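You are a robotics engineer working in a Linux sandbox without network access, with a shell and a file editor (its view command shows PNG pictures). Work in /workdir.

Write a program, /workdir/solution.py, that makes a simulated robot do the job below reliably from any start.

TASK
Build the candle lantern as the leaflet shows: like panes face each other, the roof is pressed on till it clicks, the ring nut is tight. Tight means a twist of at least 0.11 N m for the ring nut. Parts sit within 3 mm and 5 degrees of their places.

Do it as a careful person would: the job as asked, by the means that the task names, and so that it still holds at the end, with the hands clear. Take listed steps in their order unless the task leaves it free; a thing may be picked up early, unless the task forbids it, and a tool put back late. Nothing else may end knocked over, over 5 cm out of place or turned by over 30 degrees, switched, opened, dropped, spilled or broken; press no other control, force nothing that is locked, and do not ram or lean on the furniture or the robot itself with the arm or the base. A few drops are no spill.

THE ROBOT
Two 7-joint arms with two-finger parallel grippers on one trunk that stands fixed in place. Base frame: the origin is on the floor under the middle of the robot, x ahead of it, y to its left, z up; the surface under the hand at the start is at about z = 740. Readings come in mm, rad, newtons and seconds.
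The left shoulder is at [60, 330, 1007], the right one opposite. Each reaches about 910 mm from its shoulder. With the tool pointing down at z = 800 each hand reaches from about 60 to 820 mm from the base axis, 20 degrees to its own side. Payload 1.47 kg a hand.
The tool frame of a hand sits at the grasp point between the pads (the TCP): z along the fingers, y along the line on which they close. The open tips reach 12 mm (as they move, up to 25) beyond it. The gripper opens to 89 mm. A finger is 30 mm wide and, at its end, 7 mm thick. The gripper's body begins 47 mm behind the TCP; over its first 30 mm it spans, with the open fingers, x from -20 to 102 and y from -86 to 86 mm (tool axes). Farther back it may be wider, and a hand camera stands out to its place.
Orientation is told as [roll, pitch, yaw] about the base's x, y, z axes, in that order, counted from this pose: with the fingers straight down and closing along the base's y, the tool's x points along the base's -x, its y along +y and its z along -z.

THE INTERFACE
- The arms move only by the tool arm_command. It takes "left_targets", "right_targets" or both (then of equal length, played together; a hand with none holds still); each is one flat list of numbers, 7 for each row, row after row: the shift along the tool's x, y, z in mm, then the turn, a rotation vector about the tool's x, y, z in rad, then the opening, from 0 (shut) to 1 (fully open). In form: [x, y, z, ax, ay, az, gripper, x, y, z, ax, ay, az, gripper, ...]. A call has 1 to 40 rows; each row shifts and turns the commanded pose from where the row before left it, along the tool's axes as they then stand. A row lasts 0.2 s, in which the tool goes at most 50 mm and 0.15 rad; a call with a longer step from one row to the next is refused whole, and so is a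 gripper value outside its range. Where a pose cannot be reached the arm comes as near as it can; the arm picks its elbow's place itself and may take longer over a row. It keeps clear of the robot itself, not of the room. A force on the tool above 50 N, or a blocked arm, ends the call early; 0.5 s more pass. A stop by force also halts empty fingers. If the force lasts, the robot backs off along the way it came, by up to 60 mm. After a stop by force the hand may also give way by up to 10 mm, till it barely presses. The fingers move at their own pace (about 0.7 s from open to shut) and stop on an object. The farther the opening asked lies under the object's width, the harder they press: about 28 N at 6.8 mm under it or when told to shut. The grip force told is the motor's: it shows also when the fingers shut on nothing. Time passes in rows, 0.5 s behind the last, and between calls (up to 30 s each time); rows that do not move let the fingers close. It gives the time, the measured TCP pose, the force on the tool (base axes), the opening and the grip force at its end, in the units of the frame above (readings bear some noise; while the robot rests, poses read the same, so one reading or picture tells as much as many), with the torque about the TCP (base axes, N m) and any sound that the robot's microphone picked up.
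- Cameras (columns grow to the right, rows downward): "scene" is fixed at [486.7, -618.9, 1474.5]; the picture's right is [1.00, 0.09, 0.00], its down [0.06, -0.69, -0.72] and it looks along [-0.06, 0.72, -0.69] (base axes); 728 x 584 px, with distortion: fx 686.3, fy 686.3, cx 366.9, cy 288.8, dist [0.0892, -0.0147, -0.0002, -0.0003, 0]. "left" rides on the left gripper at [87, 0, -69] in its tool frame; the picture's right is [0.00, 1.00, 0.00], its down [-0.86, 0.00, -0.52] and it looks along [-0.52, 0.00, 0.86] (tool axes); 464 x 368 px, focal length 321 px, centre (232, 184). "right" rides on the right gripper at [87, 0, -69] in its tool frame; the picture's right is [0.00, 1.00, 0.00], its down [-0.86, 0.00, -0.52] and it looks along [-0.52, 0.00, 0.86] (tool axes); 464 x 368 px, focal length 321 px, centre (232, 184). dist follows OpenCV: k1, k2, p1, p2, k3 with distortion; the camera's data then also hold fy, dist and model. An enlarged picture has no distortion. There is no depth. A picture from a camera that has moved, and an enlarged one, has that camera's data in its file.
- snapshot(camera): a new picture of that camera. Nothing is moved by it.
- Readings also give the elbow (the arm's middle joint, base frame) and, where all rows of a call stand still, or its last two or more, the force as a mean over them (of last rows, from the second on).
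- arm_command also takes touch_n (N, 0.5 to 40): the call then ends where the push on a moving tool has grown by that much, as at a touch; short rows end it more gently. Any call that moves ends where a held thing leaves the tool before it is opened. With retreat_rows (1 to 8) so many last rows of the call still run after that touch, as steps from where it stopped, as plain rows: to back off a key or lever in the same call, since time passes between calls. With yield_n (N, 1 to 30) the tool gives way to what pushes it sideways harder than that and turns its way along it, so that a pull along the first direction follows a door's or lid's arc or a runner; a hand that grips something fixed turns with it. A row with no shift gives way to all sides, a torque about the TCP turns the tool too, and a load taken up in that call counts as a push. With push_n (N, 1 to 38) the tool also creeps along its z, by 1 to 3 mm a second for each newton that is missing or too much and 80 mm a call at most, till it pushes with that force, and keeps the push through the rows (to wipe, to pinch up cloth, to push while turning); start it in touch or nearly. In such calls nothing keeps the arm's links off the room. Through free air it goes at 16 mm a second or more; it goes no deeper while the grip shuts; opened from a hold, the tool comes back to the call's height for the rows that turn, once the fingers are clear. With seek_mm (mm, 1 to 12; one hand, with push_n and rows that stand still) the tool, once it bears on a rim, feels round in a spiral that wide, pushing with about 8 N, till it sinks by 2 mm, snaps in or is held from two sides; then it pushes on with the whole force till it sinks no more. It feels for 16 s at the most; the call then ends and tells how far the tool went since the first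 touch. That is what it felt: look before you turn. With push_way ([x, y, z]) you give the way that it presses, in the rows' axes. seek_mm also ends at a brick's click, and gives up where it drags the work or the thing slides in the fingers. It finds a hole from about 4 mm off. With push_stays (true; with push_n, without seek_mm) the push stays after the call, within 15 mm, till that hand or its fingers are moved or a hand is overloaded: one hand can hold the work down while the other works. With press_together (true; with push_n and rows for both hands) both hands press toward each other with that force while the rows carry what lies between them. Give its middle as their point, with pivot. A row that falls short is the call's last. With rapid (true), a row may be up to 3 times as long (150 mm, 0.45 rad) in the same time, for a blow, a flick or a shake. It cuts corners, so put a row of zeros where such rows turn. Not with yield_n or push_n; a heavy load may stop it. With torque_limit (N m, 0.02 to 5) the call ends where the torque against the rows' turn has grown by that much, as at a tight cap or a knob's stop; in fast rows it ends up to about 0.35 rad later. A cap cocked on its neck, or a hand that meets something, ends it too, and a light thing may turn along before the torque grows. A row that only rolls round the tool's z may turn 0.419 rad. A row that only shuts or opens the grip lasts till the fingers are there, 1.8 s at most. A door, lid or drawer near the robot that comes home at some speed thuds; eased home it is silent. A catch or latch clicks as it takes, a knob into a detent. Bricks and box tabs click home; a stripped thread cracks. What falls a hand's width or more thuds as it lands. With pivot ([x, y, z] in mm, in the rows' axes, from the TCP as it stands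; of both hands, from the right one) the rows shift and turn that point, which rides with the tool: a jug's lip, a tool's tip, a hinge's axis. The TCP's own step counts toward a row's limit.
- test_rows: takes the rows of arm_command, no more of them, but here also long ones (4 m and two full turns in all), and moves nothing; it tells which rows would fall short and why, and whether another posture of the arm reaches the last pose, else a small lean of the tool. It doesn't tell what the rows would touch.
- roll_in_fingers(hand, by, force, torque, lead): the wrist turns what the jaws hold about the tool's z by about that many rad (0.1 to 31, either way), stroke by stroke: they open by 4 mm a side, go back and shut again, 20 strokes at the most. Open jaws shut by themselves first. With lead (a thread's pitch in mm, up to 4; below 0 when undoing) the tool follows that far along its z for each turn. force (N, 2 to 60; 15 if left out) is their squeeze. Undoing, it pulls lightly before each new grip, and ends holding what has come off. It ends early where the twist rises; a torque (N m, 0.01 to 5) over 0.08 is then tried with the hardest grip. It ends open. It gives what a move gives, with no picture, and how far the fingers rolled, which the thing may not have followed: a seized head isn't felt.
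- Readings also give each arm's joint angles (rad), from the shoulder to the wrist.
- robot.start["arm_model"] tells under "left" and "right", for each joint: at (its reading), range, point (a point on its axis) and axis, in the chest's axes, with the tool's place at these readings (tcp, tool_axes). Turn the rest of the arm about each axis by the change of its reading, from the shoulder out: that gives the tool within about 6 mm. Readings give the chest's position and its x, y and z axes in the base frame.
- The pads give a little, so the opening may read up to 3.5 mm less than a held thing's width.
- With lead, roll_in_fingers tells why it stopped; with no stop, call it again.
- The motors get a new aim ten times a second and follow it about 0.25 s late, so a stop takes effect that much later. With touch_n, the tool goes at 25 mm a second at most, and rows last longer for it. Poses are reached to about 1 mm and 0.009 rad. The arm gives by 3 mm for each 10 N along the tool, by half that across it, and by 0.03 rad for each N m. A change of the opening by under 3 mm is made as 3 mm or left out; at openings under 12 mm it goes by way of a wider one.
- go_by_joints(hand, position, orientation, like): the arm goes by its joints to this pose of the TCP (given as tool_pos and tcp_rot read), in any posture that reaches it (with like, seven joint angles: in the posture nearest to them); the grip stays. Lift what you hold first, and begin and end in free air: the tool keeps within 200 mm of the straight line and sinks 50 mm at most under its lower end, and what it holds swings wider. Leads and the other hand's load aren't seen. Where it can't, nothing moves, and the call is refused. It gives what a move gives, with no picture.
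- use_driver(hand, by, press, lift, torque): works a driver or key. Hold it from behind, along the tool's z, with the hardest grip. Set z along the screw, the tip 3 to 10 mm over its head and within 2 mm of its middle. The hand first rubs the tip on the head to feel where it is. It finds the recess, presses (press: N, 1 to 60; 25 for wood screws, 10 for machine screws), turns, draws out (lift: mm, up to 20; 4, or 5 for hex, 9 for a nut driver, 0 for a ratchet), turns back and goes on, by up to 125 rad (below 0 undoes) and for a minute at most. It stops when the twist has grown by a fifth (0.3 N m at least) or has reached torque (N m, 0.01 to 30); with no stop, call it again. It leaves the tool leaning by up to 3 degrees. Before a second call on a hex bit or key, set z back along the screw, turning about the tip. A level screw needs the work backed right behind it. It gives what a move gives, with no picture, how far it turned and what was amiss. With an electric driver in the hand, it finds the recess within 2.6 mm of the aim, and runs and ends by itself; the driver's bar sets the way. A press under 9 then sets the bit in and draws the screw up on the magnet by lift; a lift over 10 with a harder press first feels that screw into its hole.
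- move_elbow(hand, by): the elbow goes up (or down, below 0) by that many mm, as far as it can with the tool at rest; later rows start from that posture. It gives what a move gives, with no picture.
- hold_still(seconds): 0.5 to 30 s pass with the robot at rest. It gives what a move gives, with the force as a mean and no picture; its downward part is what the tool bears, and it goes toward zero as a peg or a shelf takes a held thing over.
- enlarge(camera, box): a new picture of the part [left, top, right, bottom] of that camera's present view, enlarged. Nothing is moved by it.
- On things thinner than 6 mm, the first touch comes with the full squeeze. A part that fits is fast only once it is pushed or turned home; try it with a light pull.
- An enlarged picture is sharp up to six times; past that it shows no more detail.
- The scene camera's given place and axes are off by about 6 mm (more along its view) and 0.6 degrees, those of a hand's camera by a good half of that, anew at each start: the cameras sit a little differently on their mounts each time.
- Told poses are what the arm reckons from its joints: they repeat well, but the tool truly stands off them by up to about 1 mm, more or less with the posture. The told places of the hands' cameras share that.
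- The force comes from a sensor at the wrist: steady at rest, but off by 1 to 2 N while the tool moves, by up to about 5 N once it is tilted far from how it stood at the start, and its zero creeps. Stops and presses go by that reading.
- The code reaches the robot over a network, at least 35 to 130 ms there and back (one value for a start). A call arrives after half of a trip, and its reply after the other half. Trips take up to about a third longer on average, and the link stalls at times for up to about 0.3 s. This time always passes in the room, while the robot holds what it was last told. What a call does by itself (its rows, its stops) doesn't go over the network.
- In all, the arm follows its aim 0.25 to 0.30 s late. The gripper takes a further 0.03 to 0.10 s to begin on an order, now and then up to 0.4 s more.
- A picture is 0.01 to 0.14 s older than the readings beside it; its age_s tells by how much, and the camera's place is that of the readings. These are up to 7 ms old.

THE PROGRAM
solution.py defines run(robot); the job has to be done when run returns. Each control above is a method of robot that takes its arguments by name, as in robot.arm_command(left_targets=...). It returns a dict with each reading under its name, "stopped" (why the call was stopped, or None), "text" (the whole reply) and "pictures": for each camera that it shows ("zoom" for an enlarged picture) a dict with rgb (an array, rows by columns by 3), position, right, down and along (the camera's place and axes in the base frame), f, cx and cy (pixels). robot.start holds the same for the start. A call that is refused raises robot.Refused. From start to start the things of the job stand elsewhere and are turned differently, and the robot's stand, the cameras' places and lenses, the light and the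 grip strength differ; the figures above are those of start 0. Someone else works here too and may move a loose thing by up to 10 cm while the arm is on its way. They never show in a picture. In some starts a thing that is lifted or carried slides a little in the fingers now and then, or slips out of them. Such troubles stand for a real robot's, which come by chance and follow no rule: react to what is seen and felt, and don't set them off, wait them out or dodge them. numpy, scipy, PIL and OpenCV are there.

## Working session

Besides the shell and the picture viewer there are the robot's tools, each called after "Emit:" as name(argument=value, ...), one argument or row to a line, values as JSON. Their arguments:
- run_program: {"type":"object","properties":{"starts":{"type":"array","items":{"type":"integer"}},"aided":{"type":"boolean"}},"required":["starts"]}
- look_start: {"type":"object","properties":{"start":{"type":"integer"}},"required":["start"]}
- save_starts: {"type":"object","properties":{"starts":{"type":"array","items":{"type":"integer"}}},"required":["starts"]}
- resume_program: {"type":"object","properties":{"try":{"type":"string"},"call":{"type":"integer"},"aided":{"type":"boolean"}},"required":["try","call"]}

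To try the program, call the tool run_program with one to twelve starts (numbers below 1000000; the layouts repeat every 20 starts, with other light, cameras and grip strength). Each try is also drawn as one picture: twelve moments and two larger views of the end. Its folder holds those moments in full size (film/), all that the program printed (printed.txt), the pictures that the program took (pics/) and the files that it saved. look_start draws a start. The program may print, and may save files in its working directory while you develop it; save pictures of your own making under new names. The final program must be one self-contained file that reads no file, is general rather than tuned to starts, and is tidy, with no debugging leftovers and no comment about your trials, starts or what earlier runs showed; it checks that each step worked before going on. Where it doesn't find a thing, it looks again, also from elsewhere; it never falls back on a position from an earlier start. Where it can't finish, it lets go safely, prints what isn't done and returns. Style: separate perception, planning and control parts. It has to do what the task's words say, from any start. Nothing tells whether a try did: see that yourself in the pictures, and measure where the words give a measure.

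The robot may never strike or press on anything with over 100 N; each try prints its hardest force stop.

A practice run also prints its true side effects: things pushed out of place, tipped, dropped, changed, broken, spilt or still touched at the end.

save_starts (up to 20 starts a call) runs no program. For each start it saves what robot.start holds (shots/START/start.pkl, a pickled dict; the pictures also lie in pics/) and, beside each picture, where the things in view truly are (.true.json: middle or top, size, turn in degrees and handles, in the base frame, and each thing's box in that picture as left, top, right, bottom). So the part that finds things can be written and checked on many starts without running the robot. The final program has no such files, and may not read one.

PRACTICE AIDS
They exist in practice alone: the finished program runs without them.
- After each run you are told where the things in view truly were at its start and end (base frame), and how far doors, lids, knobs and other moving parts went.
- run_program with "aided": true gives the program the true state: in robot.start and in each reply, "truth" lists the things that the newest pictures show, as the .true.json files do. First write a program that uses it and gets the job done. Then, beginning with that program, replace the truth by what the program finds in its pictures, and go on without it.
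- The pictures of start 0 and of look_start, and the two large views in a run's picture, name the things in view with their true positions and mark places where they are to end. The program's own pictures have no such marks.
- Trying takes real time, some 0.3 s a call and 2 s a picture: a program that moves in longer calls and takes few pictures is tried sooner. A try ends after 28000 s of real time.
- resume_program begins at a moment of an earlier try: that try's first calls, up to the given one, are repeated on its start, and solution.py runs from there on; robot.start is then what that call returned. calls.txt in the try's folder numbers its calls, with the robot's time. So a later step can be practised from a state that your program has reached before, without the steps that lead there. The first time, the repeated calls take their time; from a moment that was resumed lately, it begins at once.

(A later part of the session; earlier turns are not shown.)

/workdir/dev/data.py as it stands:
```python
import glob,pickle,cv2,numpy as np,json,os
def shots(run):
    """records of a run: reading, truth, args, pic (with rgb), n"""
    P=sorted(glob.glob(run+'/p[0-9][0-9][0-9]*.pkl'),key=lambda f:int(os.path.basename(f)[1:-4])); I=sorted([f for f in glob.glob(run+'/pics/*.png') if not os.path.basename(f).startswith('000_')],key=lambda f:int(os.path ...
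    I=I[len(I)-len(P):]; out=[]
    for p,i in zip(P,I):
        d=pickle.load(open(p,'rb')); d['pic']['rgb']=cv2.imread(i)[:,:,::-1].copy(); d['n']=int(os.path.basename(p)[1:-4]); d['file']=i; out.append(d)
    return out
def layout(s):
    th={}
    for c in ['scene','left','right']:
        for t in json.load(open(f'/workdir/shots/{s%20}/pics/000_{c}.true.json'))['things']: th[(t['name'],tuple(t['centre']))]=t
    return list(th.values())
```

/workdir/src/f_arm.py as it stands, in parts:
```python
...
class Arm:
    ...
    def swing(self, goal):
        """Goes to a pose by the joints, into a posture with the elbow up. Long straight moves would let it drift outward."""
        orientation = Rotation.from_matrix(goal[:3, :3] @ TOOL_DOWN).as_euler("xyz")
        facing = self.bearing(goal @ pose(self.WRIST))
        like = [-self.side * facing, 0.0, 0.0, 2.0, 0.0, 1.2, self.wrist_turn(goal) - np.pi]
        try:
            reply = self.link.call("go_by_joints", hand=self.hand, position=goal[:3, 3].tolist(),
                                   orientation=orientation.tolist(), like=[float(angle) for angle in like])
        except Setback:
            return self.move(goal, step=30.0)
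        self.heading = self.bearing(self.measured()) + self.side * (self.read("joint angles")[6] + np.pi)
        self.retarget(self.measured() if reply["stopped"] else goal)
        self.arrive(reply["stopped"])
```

```bash
cd /workdir && cat src/c_vision.py; cat dev/p1.py
```

```text
# ======================================================================================
# Perception: pictures, colours, and fitting a shape's outline to a picture
# ======================================================================================

CAMERA_TILT = 0.54323
CAMERA_MOUNT = pose((86.6, 0, -69.5), np.column_stack([Y, turn(-CAMERA_TILT * Y) @ -X, turn(-CAMERA_TILT * Y) @ Z]))
PICTURE_SIZE = np.array([464, 368])

Fit = namedtuple("Fit", "pose quality count")


def ramp(value, zero, one):
    return np.clip((value - zero) / (one - zero), 0, 1)


def log_colours(rgb):
    """Redness, yellowness and brightness, as log ratios that shading leaves alone."""
    log = np.log(rgb + 12.0)
    return log[..., 0] - log[..., 1], log[..., 1] - log[..., 2], log.mean(-1)


def commonest_tint(rgb):
    """Redness and yellowness of the surface that fills most of a picture."""
    tints = np.column_stack([channel.ravel() for channel in log_colours(cv2.blur(rgb, (5, 5))[::3, ::3])[:2]])
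    counts, reds, yellows = np.histogram2d(*tints.T, bins=np.arange(-0.2, 0.6, 0.01))
    counts[:, yellows[:-1] < 0.09] = 0
    red, yellow = np.unravel_index(cv2.GaussianBlur(counts, (0, 0), 1.0).argmax(), counts.shape)
    near = np.linalg.norm(tints - (reds[red], yellows[yellow]), axis=1) < 0.04
    return np.median(tints[near], axis=0)


def disc(radius):
    return cv2.getStructuringElement(cv2.MORPH_ELLIPSE, (2 * int(radius) + 1,) * 2)


def hulls(pixels, solid):
    """For each convex piece, the indices of the corners that form its outline."""
    return [start + cv2.convexHull(pixels[start:end].astype(np.float32), returnPoints=False)[:, 0]
            for start, end in solid.spans]


def paint(pixels, solid, shape):
    mask = np.zeros(shape, np.uint8)
    for hull in hulls(pixels, solid):
        cv2.fillConvexPoly(mask, np.round(np.clip(pixels[hull], -2e4, 2e4) * 16).astype(np.int32), 1, cv2.LINE_8, 4)
    return mask


class Picture:
    """A picture with its camera's pose; `hidden` marks what the hand's own fingers cover."""

    def __init__(self, shot, tool, mount, width, tint):
        self.rgb = cv2.GaussianBlur(shot["rgb"].astype(np.float32), (0, 0), 0.8)
        self.shape = self.rgb.shape[:2]
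        self.focal = shot["f"]
        self.centre = np.array([shot["cx"], shot["cy"]]) - 0.5
        self.tool, self.camera, self.width, self.tint = tool, tool @ mount, width, tint

    def project(self, points):
        seen = carry(inverse(self.camera), points)
        return self.focal * seen[:, :2] / np.maximum(seen[:, 2:], 5.0) + self.centre

    def on_level(self, pixels, z):
        pixels = np.atleast_2d(pixels)
        rays = np.column_stack([(pixels - self.centre) / self.focal, np.ones(len(pixels))]) @ self.camera[:3, :3].T
        return self.camera[:3, 3] + rays * (z - self.camera[2, 3]) / np.minimum(rays[:, 2:], -0.05)

    def scale(self, point):
        """Pixels per mm at a point."""
        return self.focal / max(carry(inverse(self.camera), point)[2], 20.0)

    def silhouette(self, solid, at):
        return paint(self.project(carry(at, solid.points)), solid, self.shape)

    @cached_property
    def hidden(self):
        fingers = Solid(finger_tips(self.width).pieces + finger_roots(self.width).pieces)
        return cv2.dilate(self.silhouette(fingers, self.tool), disc(2 + self.focal / 250))

    @cached_property
    def colours(self):
        """Redness, yellowness and brightness, counted from the table's."""
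        red, yellow, bright = log_colours(self.rgb)
        red, yellow = red - self.tint[0], yellow - self.tint[1]
        table = (np.hypot(red, yellow) < 0.05).astype(np.float32)
        usual = np.median(bright[table > 0]) if table.mean() > 0.02 else np.percentile(bright, 85)
        size = (int(self.focal / 4),) * 2
        local = (cv2.blur(table * bright, size) + 0.02 * usual) / (cv2.blur(table, size) + 0.02)
        return red, yellow, bright - local

    def likeness(self, colour):
        """For each pixel, from 0 to 1, how well it has the named colour."""
        red, yellow, bright = self.colours
        hue, strength = np.degrees(np.arctan2(yellow, red)), np.hypot(red, yellow)

        def tinted(low, high, least):
            return ramp(hue, low - 4, low + 4) * ramp(hue, high + 4, high - 4) * ramp(strength, 0.7 * least, 1.3 * least)

        if colour == "dark":
            return np.maximum(ramp(yellow, -0.06, -0.12) * ramp(bright, -0.05, -0.25),
                              ramp(bright, -0.7, -1.0) * ramp(yellow, 0.12, 0.04))
        if colour == "pale":
            return ramp(bright - 4 * yellow, 0.15, 0.35) * ramp(bright, -0.45, -0.25) * ramp(strength, 0.3, 0.22)
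        if colour == "table":
            return ramp(strength, 0.075, 0.045) * ramp(bright, -0.7, -0.5)
        return tinted(*{"brass": (61, 100, 0.27), "copper": (10, 50, 0.28), "orange": (30, 62, 0.42),
                        "green": (100, 170, 0.25), "rack": (5, 170, 0.09)}[colour])

    def contrast(self, colour):
        """A picture that is higher on things of that colour than on what lies round them."""
        if colour == "dark":
            return -self.rgb.mean(2) / 100
        red, yellow, bright = self.colours
        return {"pale": 0.5 * bright - 3 * np.abs(yellow + 0.12), "brass": yellow, "copper": red, "green": yellow - red,
                "orange": red + yellow, "rack": np.hypot(red, yellow) - 0.3 * bright}[colour].astype(np.float32)


def outline(picture, solid, at, hidden):
    """Evenly spaced points of the solid's visible outline: their place on the solid, pixel and normal."""
    pixels = picture.project(carry(at, solid.points))
    points, normals = [], []
    for start in hulls(pixels, solid):
        end = np.roll(start, -1)
        sides = pixels[end] - pixels[start]
        lengths = np.linalg.norm(sides, axis=1) + 1e-9
        passed = np.r_[0, np.cumsum(lengths)]
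        marks = np.arange(2.0, min(passed[-1], 8000), 4.0)
        side = np.searchsorted(passed, marks) - 1
        share = ((marks - passed[side]) / lengths[side])[:, None]
        points.append(solid.points[start[side]] * (1 - share) + solid.points[end[side]] * share)
        normals.append(sides[side][:, ::-1] * (1, -1) / lengths[side, None])
    points, normals = np.vstack(points), np.vstack(normals)
    spots = picture.project(carry(at, points))
    size = np.array(picture.shape[::-1])
    covered = paint(pixels, solid, picture.shape)
    keep = np.all((spots > 4) & (spots < size - 5), axis=1)
    for mask, reach in ((hidden, 0), (hidden, 3), (covered, 1.5), (covered, 4)):
        column, row = np.clip(np.round(spots + reach * normals).astype(int), 0, size - 1).T
        keep &= mask[row, column] == 0
    return points[keep], spots[keep], normals[keep]


def nearest_edges(image, spots, normals, reach):
    """Along each normal, the offset and strength of the best edge. A grey image has to fall outward."""
    steps = np.arange(-reach - 1, reach + 1.01, 0.5)
    grid = (spots[:, None] + steps[:, None] * normals[:, None]).astype(np.float32)
    profiles = cv2.remap(image, grid[..., 0], grid[..., 1], cv2.INTER_CUBIC, borderMode=cv2.BORDER_REPLICATE)
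    falls = profiles[:, :-2] - profiles[:, 2:]
    if falls.ndim == 3:
        falls = np.linalg.norm(falls, axis=2) / 170
    steps = steps[1:-1]
    best = (falls * np.exp(-0.5 * (steps / reach) ** 2))[:, 1:-1].argmax(1) + 1
    before, peak, after = (falls[np.arange(len(best)), best + k] for k in (-1, 0, 1))
    offsets = steps[best] + 0.5 * np.clip(0.5 * (before - after) / np.minimum(before - 2 * peak + after, -1e-9), -1, 1)
    return offsets, peak


def fit_outlines(sightings, at, colour, spread, reach, about=None, tolerance=0.35):
    """Moves a pose till the outline lies on the pictures' edges.

    sightings: (picture, solid, hidden mask) triples. spread: how far the pose may be off along and about
    the axes of `about`. reach: how far (mm) to search for edges. The quality is the share of the outline
    that ends within `tolerance` (mm) of an edge.
    """
    about = pose(at[:3, 3]) if about is None else about
    relative, spread = inverse(about) @ at, np.maximum(spread, 1e-6)
    contrasts = [picture.contrast(colour) for picture, _, _ in sightings]
    change, quality, count = np.zeros(6), 0.0, 0
    reaches = [reach, reach, reach / 2, reach / 4, reach / 8, 0, 0, 0]
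    for reach in reaches:
        at = about @ pose(change[:3], turn(change[3:])) @ relative
        slopes, offsets, widths, good = [], [], [], []
        for (picture, solid, hidden), contrast in zip(sightings, contrasts):
            points, spots, normals = outline(picture, solid, at, hidden)
            if len(points) == 0:
                continue
            scale = picture.scale(carry(at, points.mean(0)))
            search = max(reach * scale, 2.5)
            offset, strength = nearest_edges(contrast if reach or colour == "dark" else picture.rgb, spots, normals, search)
            points = carry(at, points)
            seen = carry(inverse(picture.camera), points)
            pull = np.column_stack([normals, -np.sum(normals * seen[:, :2], 1) / seen[:, 2]]) * picture.focal / seen[:, 2:]
            pull = pull @ picture.camera[:3, :3].T @ about[:3, :3]
            arms = carry(inverse(about), points) - change[:3]
            sharp = strength > 0.012
            slopes.append(np.hstack([pull, np.cross(arms, pull)])[sharp])
            offsets.append(offset[sharp])
            widths.append(np.full(sharp.sum(), search / 4))
            good.append(sharp & (np.abs(offset) < np.clip(tolerance * scale, 0.8, 1.8)))
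        if sum(map(len, offsets)) < 8:
            return Fit(at, 0.0, 0)
        slopes, offsets, widths, good = map(np.concatenate, (slopes, offsets, widths, good))
        step = np.zeros(6)
        for _ in range(6):
            weights = 1 / (1 + ((offsets - slopes @ step) / widths) ** 2) / (2 * widths) ** 2
            step = np.linalg.solve(slopes.T @ (slopes * weights[:, None]) + np.diag(spread ** -2.0),
                                   slopes.T @ (weights * offsets) - change / spread ** 2)
        change, quality, count = change + step, good.mean(), len(good)
    return Fit(about @ pose(change[:3], turn(change[3:])) @ relative, quality, count)


def calibrate(shots):
    """Finds where a hand's camera really sits from (picture data, opening) pairs that show its fingers."""
    mount, widths, quality = CAMERA_MOUNT, [width for _, width in shots], 0.0

    def sighting(shot, width):
        picture = Picture(shot, np.eye(4), mount, width, None)
        return picture, finger_tips(width), picture.silhouette(finger_roots(width), np.eye(4))

    for reach in (7.0, 2.5, 0.6, 0.6):
        sightings = [sighting(shot, width) for (shot, _), width in zip(shots, widths)]
        spread = (3, 3, 3, 0.006, 0.006, 0.006)
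        fit = fit_outlines(sightings, np.eye(4), "dark", spread, reach, about=mount, tolerance=0.1)
        mount, quality = inverse(fit.pose) @ mount, fit.quality
        if reach < 3:
            for told in {width for _, width in shots}:
                same = [k for k, (_, width) in enumerate(shots) if width == told]
                correction = opening_error([sighting(shots[k][0], widths[k]) for k in same])
                for k in same:
                    widths[k] = min(widths[k] + correction, told + 0.8)
    return Fit(mount, quality, fit.count)


def opening_error(sightings):
    """By how much the fingers stand wider than their pictures were drawn."""
    slopes, offsets = [], []
    for picture, tips, hidden in sightings:
        points, spots, normals = outline(picture, tips, np.eye(4), hidden)
        if len(points):
            advance = (finger_advance(picture.width + 0.1) - finger_advance(picture.width)) / 0.1
            wider = points + np.outer(np.sign(points[:, 1]) / 2, Y) + advance * Z
            slopes.append(np.sum((picture.project(wider) - spots) * normals, 1))
            offsets.append(nearest_edges(picture.contrast("dark"), spots, normals, 3.0)[0])
    slopes, offsets = np.concatenate(slopes), np.concatenate(offsets)
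    telling = np.abs(slopes) > 1.0
    return float(np.median(offsets[telling] / slopes[telling])) if telling.any() else 0.0


# ======================================================================================
# Perception: finding things on the table
# ======================================================================================

def blobs(mask, least):
    """Masks of the connected patches of at least that many pixels, largest first."""
    _, labels, stats, _ = cv2.connectedComponentsWithStats(mask.astype(np.uint8))
    areas = stats[:, cv2.CC_STAT_AREA]
    return [labels == k for k in np.argsort(-areas) if k and areas[k] >= least]


def pixels_of(mask):
    return np.argwhere(mask)[:, ::-1]


def filled(mask):
    result = np.zeros(mask.shape, np.uint8)
    if mask.any():
        cv2.fillConvexPoly(result, cv2.convexHull(pixels_of(mask).astype(np.int32)), 1)
    return result


def table_patches(picture):
    table = cv2.morphologyEx((picture.likeness("table") > 0.5).astype(np.uint8), cv2.MORPH_OPEN, disc(3))
    return blobs(table & (1 - picture.hidden), 2500)


def paper_patches(picture):
    """Light grey patches too large to be the candle that lie beyond the table's near edge."""
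    table = np.any(table_patches(picture) or [np.zeros(picture.shape, bool)], axis=0)
    if not table.any():
        return []
    red, yellow, bright = log_colours(picture.rgb)
    paper = (yellow - picture.tint[1] < -0.065) & (bright > np.median(bright[table]) - 0.2)
    paper = cv2.morphologyEx(paper.astype(np.uint8) & (1 - picture.hidden), cv2.MORPH_OPEN, disc(1))
    near_edge = picture.on_level(pixels_of(table)[::7], TABLE)[:, 0].min()
    spots = [(patch, picture.on_level(pixels_of(patch), TABLE + 54))
             for patch in blobs(cv2.morphologyEx(paper, cv2.MORPH_CLOSE, disc(2)), 400)]
    return [patch for patch, spot in spots if np.ptp(spot, axis=0).max() > 95 and spot[:, 0].min() > near_edge + 60]


def search_area(picture):
    """The part of a picture that shows the table top, without the leaflet's drawings."""
    area = filled(np.any(table_patches(picture) or [np.zeros(picture.shape, bool)], axis=0))
    for patch in paper_patches(picture):
        area &= 1 - filled(patch)
    return area


def agreement(picture, likeness, solid, at):
    """How well colour fills the silhouette and stops at its rim, and which share of it is in view."""
    inside = picture.silhouette(solid, at)
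    if inside.sum() < 20:
        return 0.0, 0.0
    pixels = picture.project(carry(at, solid.points))
    whole = cv2.contourArea(cv2.convexHull(pixels.astype(np.float32)))
    rim = cv2.dilate(inside, disc(max(2, 5 * picture.scale(at[:3, 3])))) & (1 - inside) & (1 - picture.hidden)
    seen = inside & (1 - picture.hidden)
    if seen.sum() < 20 or rim.sum() < 10:
        return 0.0, 0.0
    share = seen.sum() / inside.sum() * min(1.0, filled(inside).sum() / whole)
    return likeness[seen > 0].mean() - likeness[rim > 0].mean(), share


def slide_into_place(picture, likeness, solid, at, reach):
    """Slides a silhouette over the picture by up to `reach` mm; gives the best score and its pose."""
    middle = carry(at, solid.middle)
    scale = picture.scale(middle)
    rim, reach = int(max(2, 5 * scale)), int(reach * scale) + 1
    pixels = picture.project(carry(at, solid.points))
    corner = np.floor(pixels.min(0)).astype(int) - rim - 1
    size = np.ceil(pixels.max(0)).astype(int) - corner + rim + 2
    if size.max() > 900:
        return -1.0, at
    inside = paint(pixels - corner, solid, tuple(size[::-1])).astype(np.float32)
    around = cv2.dilate(inside, disc(rim)) - inside
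    vote = ((2 * likeness - 1) * (1 - picture.hidden)).astype(np.float32)
    window = cv2.warpAffine(vote, np.c_[np.eye(2), reach - corner], tuple(map(int, size + 2 * reach)))
    scores = cv2.matchTemplate(window, inside / inside.sum() - around / around.sum(), cv2.TM_CCORR) / 2
    _, best, _, spot = cv2.minMaxLoc(scores)
    target = picture.on_level(picture.project([middle]) + np.array(spot) - reach, middle[2])[0]
    return best, shifted(at, target - middle)


def search(pictures, solid, colour, rest, symmetry, areas):
    """The poses on the table in which a shape best explains the pictures, as (score, pose), best first."""
    likenesses = [picture.likeness(colour) for picture in pictures]
    yaws = np.arange(0, symmetry, np.radians(10)) if symmetry else [0.0]
    middle = carry(rest, solid.middle)
    size = np.ptp(solid.points, axis=0)
    found = []
    for picture, likeness, area in zip(pictures, likenesses, areas):
        least = 0.12 * np.prod(np.sort(size)[1:]) * picture.scale(picture.on_level(picture.centre, TABLE)[0]) ** 2
        for patch in blobs((likeness > 0.5) & (area > 0) & (picture.hidden == 0), least)[:6]:
            x, y, _ = picture.on_level(pixels_of(patch).mean(0), TABLE + middle[2])[0]
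            reach = 0.3 * size.max() + 0.3 * np.ptp(picture.on_level(pixels_of(patch), TABLE + middle[2]), axis=0).max()
            starts = [upright(x, y, TABLE, yaw) @ pose((-middle[0], -middle[1], 0)) @ rest for yaw in yaws]
            slid = sorted((slide_into_place(picture, likeness, solid, at, reach) for at in starts), key=lambda s: -s[0])
            for _, at in slid[:3]:
                spot = pose(carry(at, solid.middle))
                at = max((slide_into_place(picture, likeness, solid, spot @ pose(axes=turn(yaw * Z)) @ inverse(spot) @ at, 8)
                          for yaw in ((-0.06, 0, 0.06) if symmetry else (0,))), key=lambda s: s[0])[1]
                scores, shares = np.transpose([agreement(*view, solid, at) for view in zip(pictures, likenesses)])
                if shares.max() > 0.45:
                    found.append((np.average(scores, weights=shares ** 3) * min(1.0, 0.6 + shares.sum() / 2), at))
    return sorted(found, key=lambda s: -s[0])


def find_leaflet(pictures):
    """The leaning board as (solid, pose), from its lower edge; what is not seen of its width is added on both sides."""
    rims = [np.zeros((0, 2))]
    for picture in pictures:
        table = picture.likeness("table") > 0.5
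        for patch in paper_patches(picture):
            rim = (cv2.dilate(filled(patch), disc(2)) > filled(patch)) & table
            rims.append(picture.on_level(pixels_of(rim), TABLE)[:, :2])
    rim = np.vstack(rims)
    if len(rim) < 60:
        return None

    def edge(yaw):
        along, across = (rim @ turn(yaw * Z)[:2, :2]).T
        offset = np.percentile(across, 10)
        return yaw, offset, along[np.abs(across - offset) < 5]

    yaw, offset, along = max(map(edge, np.radians(np.arange(-130, -50))), key=lambda found: len(found[2]))
    half = max(215.0, 425.0 - np.ptp(along) / 2)
    board = Solid([loft((-half, half, 0, 193, 0), (-half, half, 131, 137, 266))])
    return board, upright(0, 0, TABLE, yaw) @ pose(((along.min() + along.max()) / 2, offset, 0))


def panes_in_rack(pictures, rack):
    """(colour, pose) for each slot of the rack that holds a pane."""
    slots = [rack @ pose((0, y, RACK_FLOOR)) for y in RACK_SLOTS]
    votes, weights = np.zeros((len(slots), 2)), np.zeros(len(slots))
    upper = Solid([block(-36, 36, -1.5, 1.5, 25, 90)])
    for picture in pictures:
        likenesses = [picture.likeness(colour) for colour in ("orange", "green")]
        covers = [picture.silhouette(PANE, slot) for slot in slots]
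        for k, slot in enumerate(slots):
            others = np.any(covers[:k] + covers[k + 1:], axis=0)
            own = (picture.silhouette(upper, slot) > 0) & ~others & (picture.hidden == 0)
            votes[k] += [likeness[own].sum() for likeness in likenesses]
            weights[k] += own.sum()
    return [(("orange", "green")[vote.argmax()], slot) for vote, weight, slot in zip(votes, weights, slots)
            if vote.max() > 0.3 * weight > 0]


# offline: plans for all layouts from the true places
import json,pickle,time,types
exec(''.join(open(f'/workdir/src/{f}.py').read() for f in ('a_head','b_solid','c_vision','d_bench','e_plan','f_arm','g_job')))
exec(open('/workdir/dev/data.py').read())
def bench_of(s):
    b=Bench(); L=layout(s); seen=set()
    extra={}
    for t in L:
        n=t['name']; c=np.array(t['centre']); y=np.radians(t['yaw']); k=next((k for k in KINDS if k.split()[0] in n),None)
        if 'leaflet' in n: b.leaflet=(Solid([loft((-215,215,0,193,0),(-215,215,131,137,266))]),upright(*(c[:2]-68*np.array([np.cos(y+np.pi/2),np.sin(y+np.pi/2)])),TABLE,y))
        elif k=='frame': b.frame=Thing(KINDS[k],upright(c[0],c[1],TABLE,y))
        elif k=='nut': b.loose.append(Thing(KINDS[k],upright(c[0],c[1],TABLE,y)@NUT_ON_SIDE))
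        elif k: b.loose.append(Thing(KINDS[k],upright(c[0],c[1],TABLE+(6 if 'pane' in k else 0),y)))
    P=[t.middle for t in b.loose if t.kind.solid is PANE]; m=np.mean(P,0); b.rack=Thing(KINDS['rack'],upright(m[0],m[1],TABLE))
    b.table=np.vstack([carry(t.pose,t.kind.solid.points)[:,:2] for t in b.loose+[b.frame,b.rack]])
    return b
def arms_of(s):
    r=types.SimpleNamespace(start=pickle.load(open(f'/workdir/shots/{s}/start.pkl','rb'))); l=Link(r); return [Arm(l,h) for h in HANDS]
if __name__=='__main__':
  for k in ('cup','candle','orange pane','roof'):
    kind=KINDS[k]; b=Bench(); seat=seats_of(kind,b,None)[0]; tool=seat@inverse(pose_in_hand(kind)); pts=carry(tool,hand_cloud(GRASPS[kind.solid].width+15))
    others=[(Solid([p]),np.eye(4)) for p in FRAME.pieces]+([(CUP,pose(6.5*Z))] if k!='cup' else [])+([(CANDLE,pose(9*Z))] if k not in('cup','candle') else [])+([(PANE,upright(x,y,11.8,a)) for x,y,a in((46,0,np.pi/2),(-46,0,np.pi/2),(0,-46,0))] if 'pane' in k else [])
    print(k,'room in frame',round(clearance(pts,others),1))
  for s in range(20):
    b=bench_of(s); arms=arms_of(s); out=[]
    for name in ORDER:
        th=b.loose_ones(name)
        if not th: out.append('?'); b.built.append((KINDS[name],np.eye(4))); continue
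        P=sorted((e for t in th for e in plans_for(arms,b,t)),key=lambda e:-e[0])
        if not P: out.append('RELAY' if plan_relay(arms,b,th[0]) else 'NONE'); b.loose.remove(th[0]); b.built.append((KINDS[name],seats_of(KINDS[name],b,arms[0])[0])); continue
        p=P[0][1]; g=grasps_of(p.thing)[p.grasp]; pl=b.frame.pose@p.seat@inverse(pose_in_hand(p.thing.kind))
        out.append(f"{p.picker.hand[0]}{p.picker.wrist_turn(g):.0f}>{p.builder.wrist_turn(pl):.0f}:{clearance(carry(g,hand_cloud(grasp_for(p.thing).opening)),b.bodies(p.thing)):.0f}/{clearance(carry(pl,hand_cloud(GRASPS[p.thing.kind.solid].opening)),b.surroundings(p.thing)):.0f}"+('^' if 'pane' in name and p.grasp>1 else ''))
        b.loose.remove(p.thing); b.built.append((p.thing.kind,p.seat))
    print(s,*out)
```

Emit:
run_program(
  starts=[1],
  aided=true,
)

```text
start 1: the program ran to its end; ended at 567 s after 303 calls; force stops 0; side effects: none; picture: runs/022_start1/film.png
truly, at the start (base frame, mm): lantern frame middle [435.0, -139.0, 794.0], turned 112.0 degrees; votive cup middle [336.0, 177.0, 754.0], turned -31.0 degrees; votive candle middle [321.0, 78.0, 767.0], turned -43.0 degrees; orange glass pane middle [424.0, 188.0, 792.0], turned 0.0 degrees; green glass pane middle [424.0, 84.0, 792.0], turned 0.0 degrees; orange glass pane middle [424.0, 136.0, 792.0], turned 0.0 degrees; green glass pane middle [424.0, 32.0, 792.0], turned 0.0 degrees; copper cowl middle [292.0, -8.0, 746.0], turned 16.0 degrees; lantern roof middle [280.0, -227.0, 778.0], turned 4.0 degrees; ring nut middle [445.0, -314.0, 748.0], turned -160.0 degrees; leaflet middle [673.0, -64.0, 873.0], turned -96.0 degrees
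truly, at the end (base frame, mm): lantern frame middle [435.0, -139.0, 794.0], turned 107.0 degrees; votive cup middle [436.0, -140.0, 760.0], turned -15.0 degrees; orange glass pane middle [448.0, -183.0, 798.0], turned -163.0 degrees; green glass pane middle [392.0, -153.0, 798.0], turned -73.0 degrees; copper cowl middle [436.0, -140.0, 902.0], turned -42.0 degrees; lantern roof middle [435.0, -139.0, 878.0], turned 17.0 degrees; ring nut middle [435.0, -139.0, 930.0], turned 58.0 degrees
[297] The ring nut is tightened to 0.24 N m. 1.8451628015244523 10
[303] The lantern is built.
```

```bash
cd /workdir && cat dev/lg.py dev/data.py; ls; ls runs 2>/dev/null | tail -5
```

```text
import sys,re
# lg.py run [from [to]] : compact log
t=open(f'runs/{sys.argv[1]}/log.txt').read().split('\n'); a=int(sys.argv[2]) if len(sys.argv)>2 else 0; b=int(sys.argv[3]) if len(sys.argv)>3 else 9999
only=len(sys.argv)>4; n=0
for l in t:
    m=re.match(r'(\d+) ',l)
    if m: n=int(m.group(1))
    if not a<=n<=b or l.startswith(("left","right","chest","heard")): continue
    if m and re.search(r' (enlarge|snapshot) |every row is in',l): continue
    if m and only and 'STOP' not in l and 'heard' not in l: continue
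    l=l.replace('arm_command','').replace('np.float64','').replace('np.int64','').replace("; the commanded pose is now the measured one","").replace('measure_','').replace('      # ','# ')
    l=re.sub(r"'stopped in row[^}]*",'',l); l=re.sub(r' +',' ',l).replace(', ',' ').replace('-0.0 ','0 ').replace('0.0 ','0 ')
    print(l[:230])
import glob,pickle,cv2,numpy as np,json,os
def shots(run):
    """records of a run: reading, truth, args, pic (with rgb), n"""
    P=sorted(glob.glob(run+'/p[0-9][0-9][0-9]*.pkl'),key=lambda f:int(os.path.basename(f)[1:-4])); I=sorted([f for f in glob.glob(run+'/pics/*.png') if not os.path.basename(f).startswith('000_')],key=lambda f:int(os.path.basename(f).split('_')[0]))
    I=I[len(I)-len(P):]; out=[]
    for p,i in zip(P,I):
        d=pickle.load(open(p,'rb')); d['pic']['rgb']=cv2.imread(i)[:,:,::-1].copy(); d['n']=int(os.path.basename(p)[1:-4]); d['file']=i; out.append(d)
    return out
def layout(s):
    th={}
    for c in ['scene','left','right']:
        for t in json.load(open(f'/workdir/shots/{s%20}/pics/000_{c}.true.json'))['things']: th[(t['name'],tuple(t['centre']))]=t
    return list(th.values())
__pycache__
dev
mk.sh
old
pics
runs
shots
solution.py
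src
start0
view
021_start1
021_start13
021_start2
021_start3
022_start1
```

```bash
cd /workdir && python3 dev/lg.py 022_start1 0 999 x | cut -c1-200; grep -c ELBOW runs/022_start1/log.txt; grep -c go_by runs/022_start1/log.txt
```

```text
# SURVEY [ 435. -139. 794.] True True [('cup' 335 177 754) ('candle' 320 78 767) ('roof' 279 -228 768) ('cowl' 290 -8 746) ('nut' 444 -315 748) ('green pane' 423 32 792) ('green pane' 423 84 792) ('or
# ===== cup cpu 3
# PLAN cup left>left wound 0.5/1.2 room 14/58
# fit thing brass q0.99 n174 d[-0.18 -0.2 0.05] r[-0. 0. -0.] at[335.79 177.73 740.05] yaw-0.0
# fit in_hand brass q1.00 n114 d[-0.47 0.03 0.45] r[-0. -0. -0.] at[ 435.98 -138.08 872.6 ] yaw19.8
# HELD cup est d[-0.5 0. 0.4] r[-0. -0. -0.] | true d[-0.5 0.1 0. ] tilt 0 yaw -32
# fit lantern dark q0.77 n298 d[-0.08 -0.43 -0.62] r[-0. 0. 1.8] at[ 434.88 -139.09 739.38] yaw21.8
# fit in_hand brass q0.94 n114 d[-0.8 0.02 1.21] r[-0. 0.4 -0. ] at[ 435.73 -139.27 762.69] yaw21.8
# HELD cup est d[-1.1 0. 1.7] r[-0. 0.4 -0. ] | true d[-0. -0.4 0.3] tilt 0 yaw -32
# fit lantern dark q0.99 n246 d[ 0.94 0.37 -0.5 ] r[-0. 0. -0.] at[ 435.82 -138.72 738.88] yaw21.8
45 59.2 {'touch_n': 5.0} Lx12 [435.1 -139.2 779.0] [0.002 -0.007 0.38] F[-0.3 -0.2 0.6] T[0.02 -0.04 0.0] w40.0/23.2 q[0.9 0 0 -1.8] STOP stopped in row 5 (left hand): touch
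# STEP lower cup True excess -0.8 xy [-0.1 -0.1] load [ 0.2 -0.2 0.2 0.01 0.03 0. ]
# STEP settle cup True excess -0.8 xy load [ 0.2 -0.2 0.2 0.01 0.03 0. ]
# ===== candle cpu 3
# PLAN candle right>right wound 1.3/1.7 room 24/60
# fit thing pale q1.00 n166 d[ 0.38 -0.16 -0.56] r[-0. -0. -0.] at[321.38 78.06 739.44] yaw-0.0
# fit in_hand pale q0.93 n104 d[-0.2 0.05 -0.48] r[-0. -0.16 -0. ] at[ 436.36 -140.87 872.32] yaw-68.3
# HELD candle est d[-0.3 0.1 -0.5] r[-0. -0.2 -0. ] | true d[ 1.3 0.4 -1.2] tilt 0 yaw -28
# fit lantern dark q0.97 n297 d[-0.66 -1.74 0.6 ] r[ 0. 0. -0.] at[ 435.16 -140.46 739.49] yaw21.8
# fit in_hand pale q0.96 n104 d[ 0.32 -0. -0.18] r[-0. -0.32 -0. ] at[ 435.15 -139.16 786. ] yaw-68.1
# HELD candle est d[-0.1 0.1 -0.7] r[-0. -0.5 -0. ] | true d[-0.3 -0.1 -0.7] tilt 0 yaw -28
# fit lantern dark q0.91 n271 d[0.15 1.27 0.15] r[ 0. 0. -0.1] at[ 435.31 -139.19 739.63] yaw21.7
70 92.7 {'touch_n': 5.0} Rx20 [436.2 -139.4 802.2] [0.003 0.009 -1.197] F[0.4 -0.2 0.1] T[0.02 0.03 -0.01] w33.5/27.5 q[0.5 0 0 -1.5] STOP stopped in row 11 (right hand): touch
# STEP lower candle True excess 0.4 xy [0. 1.] load [ 0.7 0. 0.8 -0.03 0.07 -0.02]
# STEP settle candle True excess 0.4 xy load [ 0.7 0. 0.8 -0.03 0.07 -0.02]
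# ===== orange pane cpu 4
# PLAN orange pane left>left wound 0.4/1.3 room 8/60
# fit thing orange q0.98 n91 d[ 0.53 0.11 -0.45] r[-0. 0. -0.19] at[423.52 188.49 745.55] yaw-0.2
# HELD orange pane est d[0. 0. 0.] r[0. 0. 0.] | true d[-1.2 0.1 -0.7] tilt 0 yaw 0
# fit lantern dark q0.86 n352 d[-1.09 -0.36 -1.22] r[0. 0. 0.2] at[ 434.22 -139.55 738.42] yaw21.9
90 124.3 {'touch_n': 5.0} Lx21 [417.6 -97.3 830.3] [0.002 0.002 0.377] F[-0.7 0.2 0.4] T[0.02 -0.16 0.01] w2.8/24.7 q[0.8 0.1 0 -1.9] STOP stopped in row 13 (left hand): touch
# STEP lower orange pane True excess 1.3 xy [ 0.3 -0.5] load [-0.3 0.6 0.5 -0.03 -0.09 0.01]
# STEP settle orange pane True excess 1.3 xy load [-0.3 0.6 0.5 -0.03 -0.09 0.01]
# ===== orange pane cpu 4
# PLAN orange pane right>right wound 0.9/3.1 room 8/60
# fit thing orange q0.96 n91 d[-0.82 0.31 -0.28] r[-0. 0. -0.28] at[423.43 136.21 745.72] yaw-0.3
# HELD orange pane est d[0. 0. 0.] r[0. 0. 0.] | true d[-0.2 0.8 1. ] tilt 0 yaw 0
# fit lantern dark q0.75 n336 d[0.25 1.04 1.31] r[-0. -0. -0.31] at[ 434.47 -138.51 739.72] yaw21.6
110 158.0 {'touch_n': 5.0} Rx20 [452.1 -181.2 830.3] [-0.002 -0.002 -2.766] F[0 0.2 0.6] T[-0.04 0.02 0.01] w2.8/25.3 q[0.4 0 0 -0.0] STOP stopped in row 11 (right hand): touch
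# STEP lower orange pane True excess 0.9 xy [-0.6 -0. ] load [ 0.3 0.5 0.6 -0.09 0.04 0. ]
# STEP settle orange pane True excess 0.9 xy load [ 0.3 0.5 0.6 -0.09 0.04 0. ]
# ===== green pane cpu 5
# PLAN green pane right>right wound 0.8/1.7 room 8/60
# fit thing green q0.98 n91 d[ 0.2 0.66 -0.44] r[-0. 0. -0.24] at[423.61 32.24 745.56] yaw-0.2
# HELD green pane est d[0. 0. 0.] r[0. 0. 0.] | true d[ 0.6 -0.4 0.2] tilt 0 yaw 0
# fit lantern dark q0.96 n349 d[ 0.51 -0.96 -0.62] r[ 0. 0. -0.19] at[ 434.98 -139.46 739.1 ] yaw21.4
129 188.5 {'touch_n': 5.0} Rx21 [392.6 -156.1 830.5] [-0.002 0.002 -1.192] F[-0.4 -0.3 0.8] T[0.04 -0.04 -0.01] w2.8/24.9 q[0.6 -0.1 0 -1.5] STOP stopped in row 11 (right hand): touch
# STEP lower green pane True excess 1.1 xy [-0. 0.4] load [-0.1 -0.3 1.1 0.03 0. -0.02]
# STEP settle green pane True excess 1.1 xy load [-0.1 -0.3 1.1 0.03 0. -0.02]
# ===== green pane cpu 5
# PLAN green pane right>right wound 0.9/1.7 room 36/60
# fit thing green q0.96 n45 d[-0.33 0.57 -0.05] r[-0. 0. -0.26] at[423.08 84.15 745.95] yaw-0.3
# HELD green pane est d[0. 0. 0.] r[0. 0. 0.] | true d[-0.3 0. -0.6] tilt 0 yaw 0
# fit lantern dark q0.82 n369 d[-0.13 -0.04 -0.02] r[0. 0. 0.09] at[ 434.85 -139.5 739.08] yaw21.5
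148 219.2 {'touch_n': 5.0} Rx21 [477.9 -122.2 830.3] [0.004 0.001 -1.194] F[-0.4 -0.1 0.5] T[0.01 -0.04 0.01] w2.8/25.1 q[0.6 -0.1 0 -1.5] STOP stopped in row 12 (right hand): touch
# STEP lower green pane True excess 1.2 xy [-0.1 0.7] load [-0.2 0.2 0.9 -0.03 0. 0. ]
# STEP settle green pane True excess 1.2 xy load [-0.2 0.2 0.9 -0.03 0. 0. ]
# ===== roof cpu 5
# PLAN roof right>right wound 1.9/1.7 room 49/60
# fit thing dark q1.00 n294 d[ 0.33 0.17 -0.26] r[-0. 0. 1.02] at[ 279.9 -227.55 739.74] yaw4.5
# fit in_hand dark q0.85 n202 d[-0.39 0.02 0.08] r[-0. 0.36 -0.02] at[ 435.3 -139.54 871.16] yaw-68.5
# HELD roof est d[-0.2 0. 0.1] r[-0. 0.4 -0. ] | true d[ 0.5 -0.2 -9.8] tilt 0 yaw 1
# fit lantern dark q0.99 n94 d[ 0.42 0.17 -0.25] r[ 0. 0. -0.07] at[ 435.27 -139.34 738.83] yaw21.4
167 243.0 {'touch_n': 5.0} Rx15 [435.2 -138.7 900.4] [-0.002 -0.007 -1.199] F[-0.3 -0.3 0.3] T[0.07 0 0.0] w44.0/22.1 q[0.5 0 0 -1.5] STOP stopped in row 4 (right hand): touch
# STEP lower roof True excess 2.2 xy [-0.1 0.1] load [-0.2 -0.2 1.5 0.06 0.02 -0.01]
172 249.5 Rx3 [436.0 -138.1 897.7] [0 -0.005 -1.199] F[-9.5 -4.4 23.4] T[-0.09 0.35 0.0] w44.0/23.4 q[0.5 0 0 -1.5] {'heard': 'snap'}
# STEP click_home roof True excess -0.5 xy load [-9.4 -4.3 24.6 -0.1 0.37 -0.01]
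# ===== cowl cpu 6
# PLAN cowl right>right wound 1.2/1.7 room 41/60
# fit thing copper q0.98 n195 d[-0.18 -0.03 -0.11] r[-0. -0. 0.] at[291.37 -8.55 739.89] yaw0.0
# fit in_hand copper q0.98 n153 d[-0.36 0.01 0.12] r[-0. 0.03 0. ] at[ 455.28 -189.86 939.87] yaw-68.4
# HELD cowl est d[-0.4 0. 0.1] r[-0. 0. 0.] | true d[-0.4 -0.3 -0. ] tilt 0 yaw 31
# fit stud brass q1.00 n75 d[-0.01 -0.03 0. ] r[-0. 0. -0.] at[ 434.93 -139.29 738.83] yaw21.4
194 280.3 {'touch_n': 5.0} Rx20 [435.5 -139.3 919.1] [0 0.002 -1.194] F[-0.2 -0.3 0.5] T[0.04 0 -0.01] w56.1/27.0 q[0.5 0 0 -1.5] STOP stopped in row 11 (right hand): touch
# STEP lower cowl True excess 1.0 xy [0.2 0.5] load [-0.3 -0.1 0.9 0.01 0. -0.02]
# STEP settle cowl True excess 1.0 xy load [-0.3 -0.1 0.9 0.01 0. -0.02]
# ===== nut cpu 6
# PLAN nut right>left wound 1.2/5.1 room 32/60
# fit thing brass q0.96 n244 d[ 0.27 -0.67 -1.76] r[-0. -0. -0.33] at[ 452.32 -334.69 751.84] yaw-160.3
# fit in_hand brass q0.96 n190 d[-0.09 -0.03 -0.72] r[ 0. 0.43 -0. ] at[400.2 12.69 985.03] yaw-180.0
# HELD nut est d[ 0.1 -0. -0.9] r[ 0. 0.4 -0. ] | true d[ 1.3 -0.3 -1.8] tilt 52 yaw 0
# fit in_hand brass q0.97 n34 d[-0.2 0.05 -0.57] r[-0. -0.28 -0. ] at[ 407.4 -188.03 940.79] yaw-119.3
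# HELD nut est d[-0.3 0.1 -0.6] r[-0. -0.3 -0. ] | true d[-0.6 -0.3 -1. ] tilt 0 yaw 0
# fit stud copper q0.96 n221 d[-0.19 0.42 1.37] r[-0. -0. 0.] at[ 435.86 -138.86 896.2 ] yaw-68.6
# fit stud brass q0.90 n31 d[-0.56 0.16 0. ] r[-0. -0. -0.] at[ 435.3 -138.7 740.2] yaw21.4
223 327.3 {'touch_n': 4.0} Lx13 [435.3 -138.9 957.3] [0.002 0.002 -2.082] F[-2.1 -0.7 0.3] T[0.1 -0.1 -0.01] w5.9/27.6 q[0.9 -0.1 0 1.9] STOP stopped in row 10 (left hand): touch
# STEP lower nut True excess 7.0 xy [0.7 0.2] load [-1.5 -0.4 0.4 0.05 -0.01 -0.01]
# STEP catch_thread nut True excess 6.2 xy load [-0.3 0.4 0.3 -0.05 0.03 0. ]
280 538.1 {'torque_limit': 0.06} Lx24 [434.7 -140.7 951.1] [0.004 0.002 1.161] F[-1.0 -0.6 -0.1] T[0.03 -0.07 0.06] w5.9/27.0 q[0.6 0.4 -0.2 -1.0] STOP stopped in row 5 (left hand): the torque grew by
# STEP tighten 0.24
# fit in_hand brass q0.97 n32 d[-0.36 -0.03 -0.78] r[ 0. -0.44 0. ] at[ 435.3 -139.55 908.67] yaw57.8
# HELD nut est d[-0.8 0. -1.4] r[-0. -0.7 0. ] | true d[-1.3 0.6 -0.9] tilt 0 yaw 0
# PRINT The ring nut is tightened to 0.24 N m. 1.8451628015244523 10
# PRINT The lantern is built.

8
34
```

View /workdir/runs/022_start1/film.png

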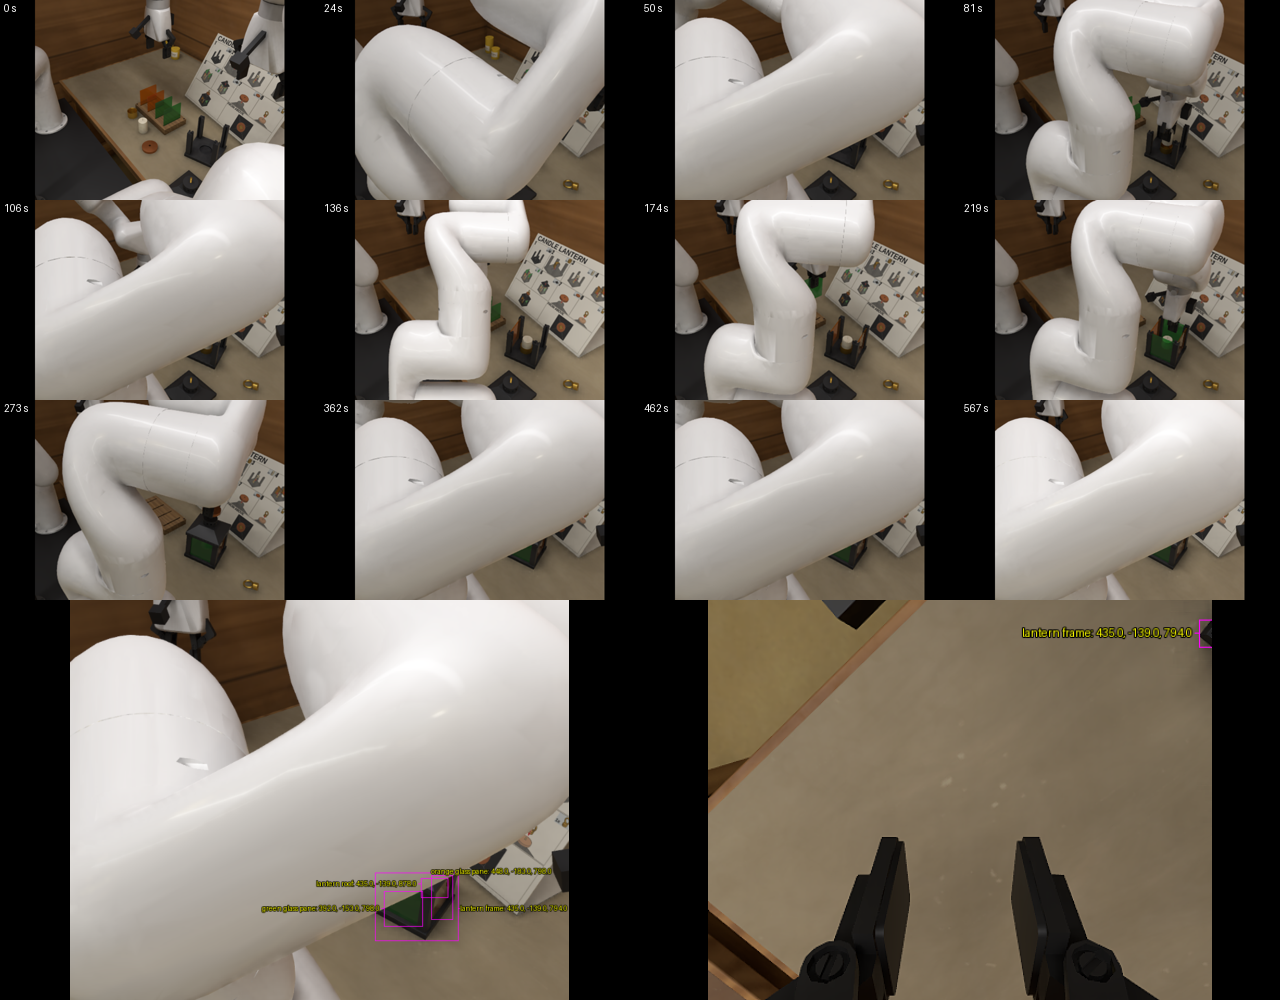

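```bash
cd /workdir && grep -E "ELBOW|REFUSED" runs/022_start1/log.txt | cut -c1-220; echo; grep go_by runs/022_start1/log.txt | sed -E 's/ F\[.* q/ q/; s/go_by_joints//' | cut -c1-150
```

```text
154 224.3 go_by_joints  Rx0 [278.3, -227.7, 891.5] [0.0, -0.002, -1.51] F[-0.1, -0.1, 0.0] T[0.02, -0.01, 0.01] w18.0/0.1 q[0.8, -0.3, -0.3, -1.0] ELBOW -464.0
155 226.0 arm_command  Rx2 [278.1, -228.0, 879.8] [0.0, -0.002, -1.51] F[0.0, -0.1, 0.1] T[0.02, -0.01, 0.0] w63.9/0.2 q[0.8, -0.3, -0.3, -1.0] ELBOW -459.9
157 227.3 arm_command  Rx2 [279.8, -227.3, 849.1] [-0.002, -0.004, -1.496] F[0.0, -0.2, 0.1] T[0.03, -0.01, 0.0] w63.9/0.1 q[0.8, -0.4, -0.3, -1.0] ELBOW -445.2
160 233.6 arm_command  Rx6 [279.6, -227.8, 931.0] [-0.002, -0.004, -1.496] F[0.0, 0.0, -1.5] T[0.01, 0.0, 0.01] w44.0/22.9 q[0.8, -0.3, -0.2, -1.0] ELBOW -473.1
211 304.1 go_by_joints  Lx0 [400.3, 102.5, 1055.7] [-0.907, -0.002, -0.003] F[0.0, -0.4, 0.5] T[0.12, 0.02, 0.02] w18.0/0.1 q[1.5, -1.0, -0.1, -2.6] ELBOW 567.0
212 305.4 arm_command  Lx2 [401.0, 103.3, 1055.7] [-0.915, 0.003, -0.004] F[-0.2, -0.7, 0.8] T[0.19, 0.01, 0.04] w30.1/0.1 q[1.5, -1.0, -0.1, -2.6] ELBOW 568.2
213 309.0 arm_command {'touch_n': 4.0} Lx15 [400.2, 47.5, 1012.2] [-0.915, 0.003, -0.005] F[-0.3, -0.5, 0.6] T[0.14, -0.01, 0.05] w30.1/0.1 q[1.7, -1.2, -0.1, -2.6] ELBOW 542.9
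214 310.5 arm_command  Lx2 [400.2, 47.6, 1012.3] [-0.918, 0.004, -0.005] F[-0.3, -0.4, 0.9] T[0.03, 0.0, 0.01] w5.9/27.4 q[1.7, -1.2, -0.1, -2.6] ELBOW 543.2

1 2.6   Lx0 [340.4, 459.6, 1019.0] [0.0, 0.248, 0.7] q[-0.1, -0.3, -0.0, -2.8]
7 9.4   Rx0 [339.8, -460.4, 1019.8] [-0.002, 0.251, -0.702] q[-0.1, -0.3, -0.0, -2.8]
13 14.3   Lx0 [370.0, 330.0, 1120.1] [-0.002, 0.26, 0.218] q[0.4, -0.4, -0.0, -2.8]
16 17.9   Lx0 [369.9, 131.2, 1120.1] [-0.004, 0.258, -0.004] q[0.8, -0.3, 0.1, -2.6]
19 22.7   Lx0 [339.7, 460.5, 1019.7] [0.002, 0.252, 0.7] q[-0.1, -0.3, -0.0, -2.8]
20 24.4   Rx0 [369.8, -329.9, 1120.1] [0.002, 0.258, -0.22] q[0.4, -0.4, -0.0, -2.8]
23 28.0   Rx0 [370.2, -130.9, 1120.1] [-0.002, 0.262, -0.002] q[0.8, -0.3, 0.1, -2.6]
26 35.5   Rx0 [340.3, -459.3, 1019.7] [-0.002, 0.248, -0.703] q[-0.1, -0.3, -0.0, -2.8]
30 37.9   Lx0 [335.6, 176.5, 878.5] [0.0, 0.002, 0.002] q[0.8, -0.3, -0.1, -2.5]
37 49.5   Lx0 [436.0, -138.1, 905.8] [0.0, -0.004, 0.346] q[0.9, 0.0, -0.0, -1.9]
48 64.4   Lx0 [339.7, 460.2, 1020.1] [-0.001, 0.25, 0.702] q[-0.1, -0.3, -0.0, -2.8]
52 67.6   Rx0 [321.0, 77.3, 883.3] [-0.003, 0.0, -0.264] q[0.8, 0.2, -0.0, -1.8]
59 79.0   Rx0 [436.3, -140.7, 925.7] [-0.002, 0.002, -1.19] q[0.5, -0.0, -0.0, -1.5]
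73 98.3   Rx0 [340.0, -459.9, 1020.5] [0.0, 0.246, -0.698] q[-0.1, -0.3, -0.0, -2.8]
77 100.6   Lx0 [423.3, 218.2, 904.5] [0.007, 0.002, 0.006] q[0.7, -0.4, -0.1, -2.7]
84 111.3   Lx0 [417.8, -97.7, 951.5] [0.003, -0.002, 0.377] q[0.8, 0.0, -0.0, -1.9]
93 129.2   Lx0 [339.7, 459.8, 1020.4] [-0.002, 0.248, 0.702] q[-0.1, -0.3, -0.0, -2.8]
97 132.6   Rx0 [423.9, 166.2, 905.4] [0.0, 0.0, 0.0] q[0.9, 0.0, -0.0, -2.2]
104 145.5   Rx0 [451.0, -182.1, 949.4] [0.002, -0.005, -2.76] q[0.4, -0.0, -0.0, -0.0]
116 164.6   Rx0 [422.7, 62.9, 904.5] [-0.004, -0.002, -0.002] q[0.8, 0.0, -0.0, -2.3]
123 175.8   Rx0 [391.6, -155.4, 951.2] [-0.001, 0.002, -1.194] q[0.6, -0.1, -0.0, -1.4]
135 194.2   Rx0 [423.2, 114.1, 904.4] [0.002, 0.003, 0.0] q[0.9, 0.0, -0.0, -2.2]
142 206.4   Rx0 [477.9, -122.4, 950.2] [-0.005, 0.002, -1.195] q[0.6, -0.1, 0.0, -1.5]
154 224.3   Rx0 [278.3, -227.7, 891.5] [0.0, -0.002, -1.51] q[0.8, -0.3, -0.3, -1.0] ELBOW -464.0
161 235.3   Rx0 [435.3, -139.3, 930.5] [0.0, 0.0, -1.199] q[0.5, -0.0, -0.0, -1.5]
181 258.0   Rx0 [290.2, -8.3, 930.1] [0.002, -0.002, -0.259] q[1.0, -0.0, -0.0, -1.9]
188 270.4   Rx0 [455.3, -189.9, 963.1] [0.0, 0.002, -1.194] q[0.4, -0.1, -0.0, -1.6]
198 285.6   Rx0 [340.1, -459.7, 1020.0] [0.0, 0.25, -0.7] q[-0.1, -0.3, -0.0, -2.8]
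201 287.8   Rx0 [452.6, -337.4, 884.6] [0.002, 0.0, -1.222] q[-0.0, -0.0, 0.0, -1.9]
208 299.9   Rx0 [399.9, 0.2, 994.0] [-0.002, 0.916, -1.567] q[1.1, -0.6, 1.1, -1.8]
211 304.1   Lx0 [400.3, 102.5, 1055.7] [-0.907, -0.002, -0.003] q[1.5, -1.0, -0.1, -2.6] ELBOW 567.0
217 315.3   Rx0 [340.2, -460.5, 1019.8] [0.002, 0.248, -0.7] q[-0.1, -0.3, -0.0, -2.8]
218 321.6   Lx0 [408.3, -187.8, 994.1] [0.002, 0.0, -2.08] q[1.0, -0.0, 0.0, 2.0]
303 566.8   Lx0 [339.8, 459.8, 1020.6] [0.002, 0.248, 0.7] q[-0.1, -0.3, -0.0, -2.8]
```

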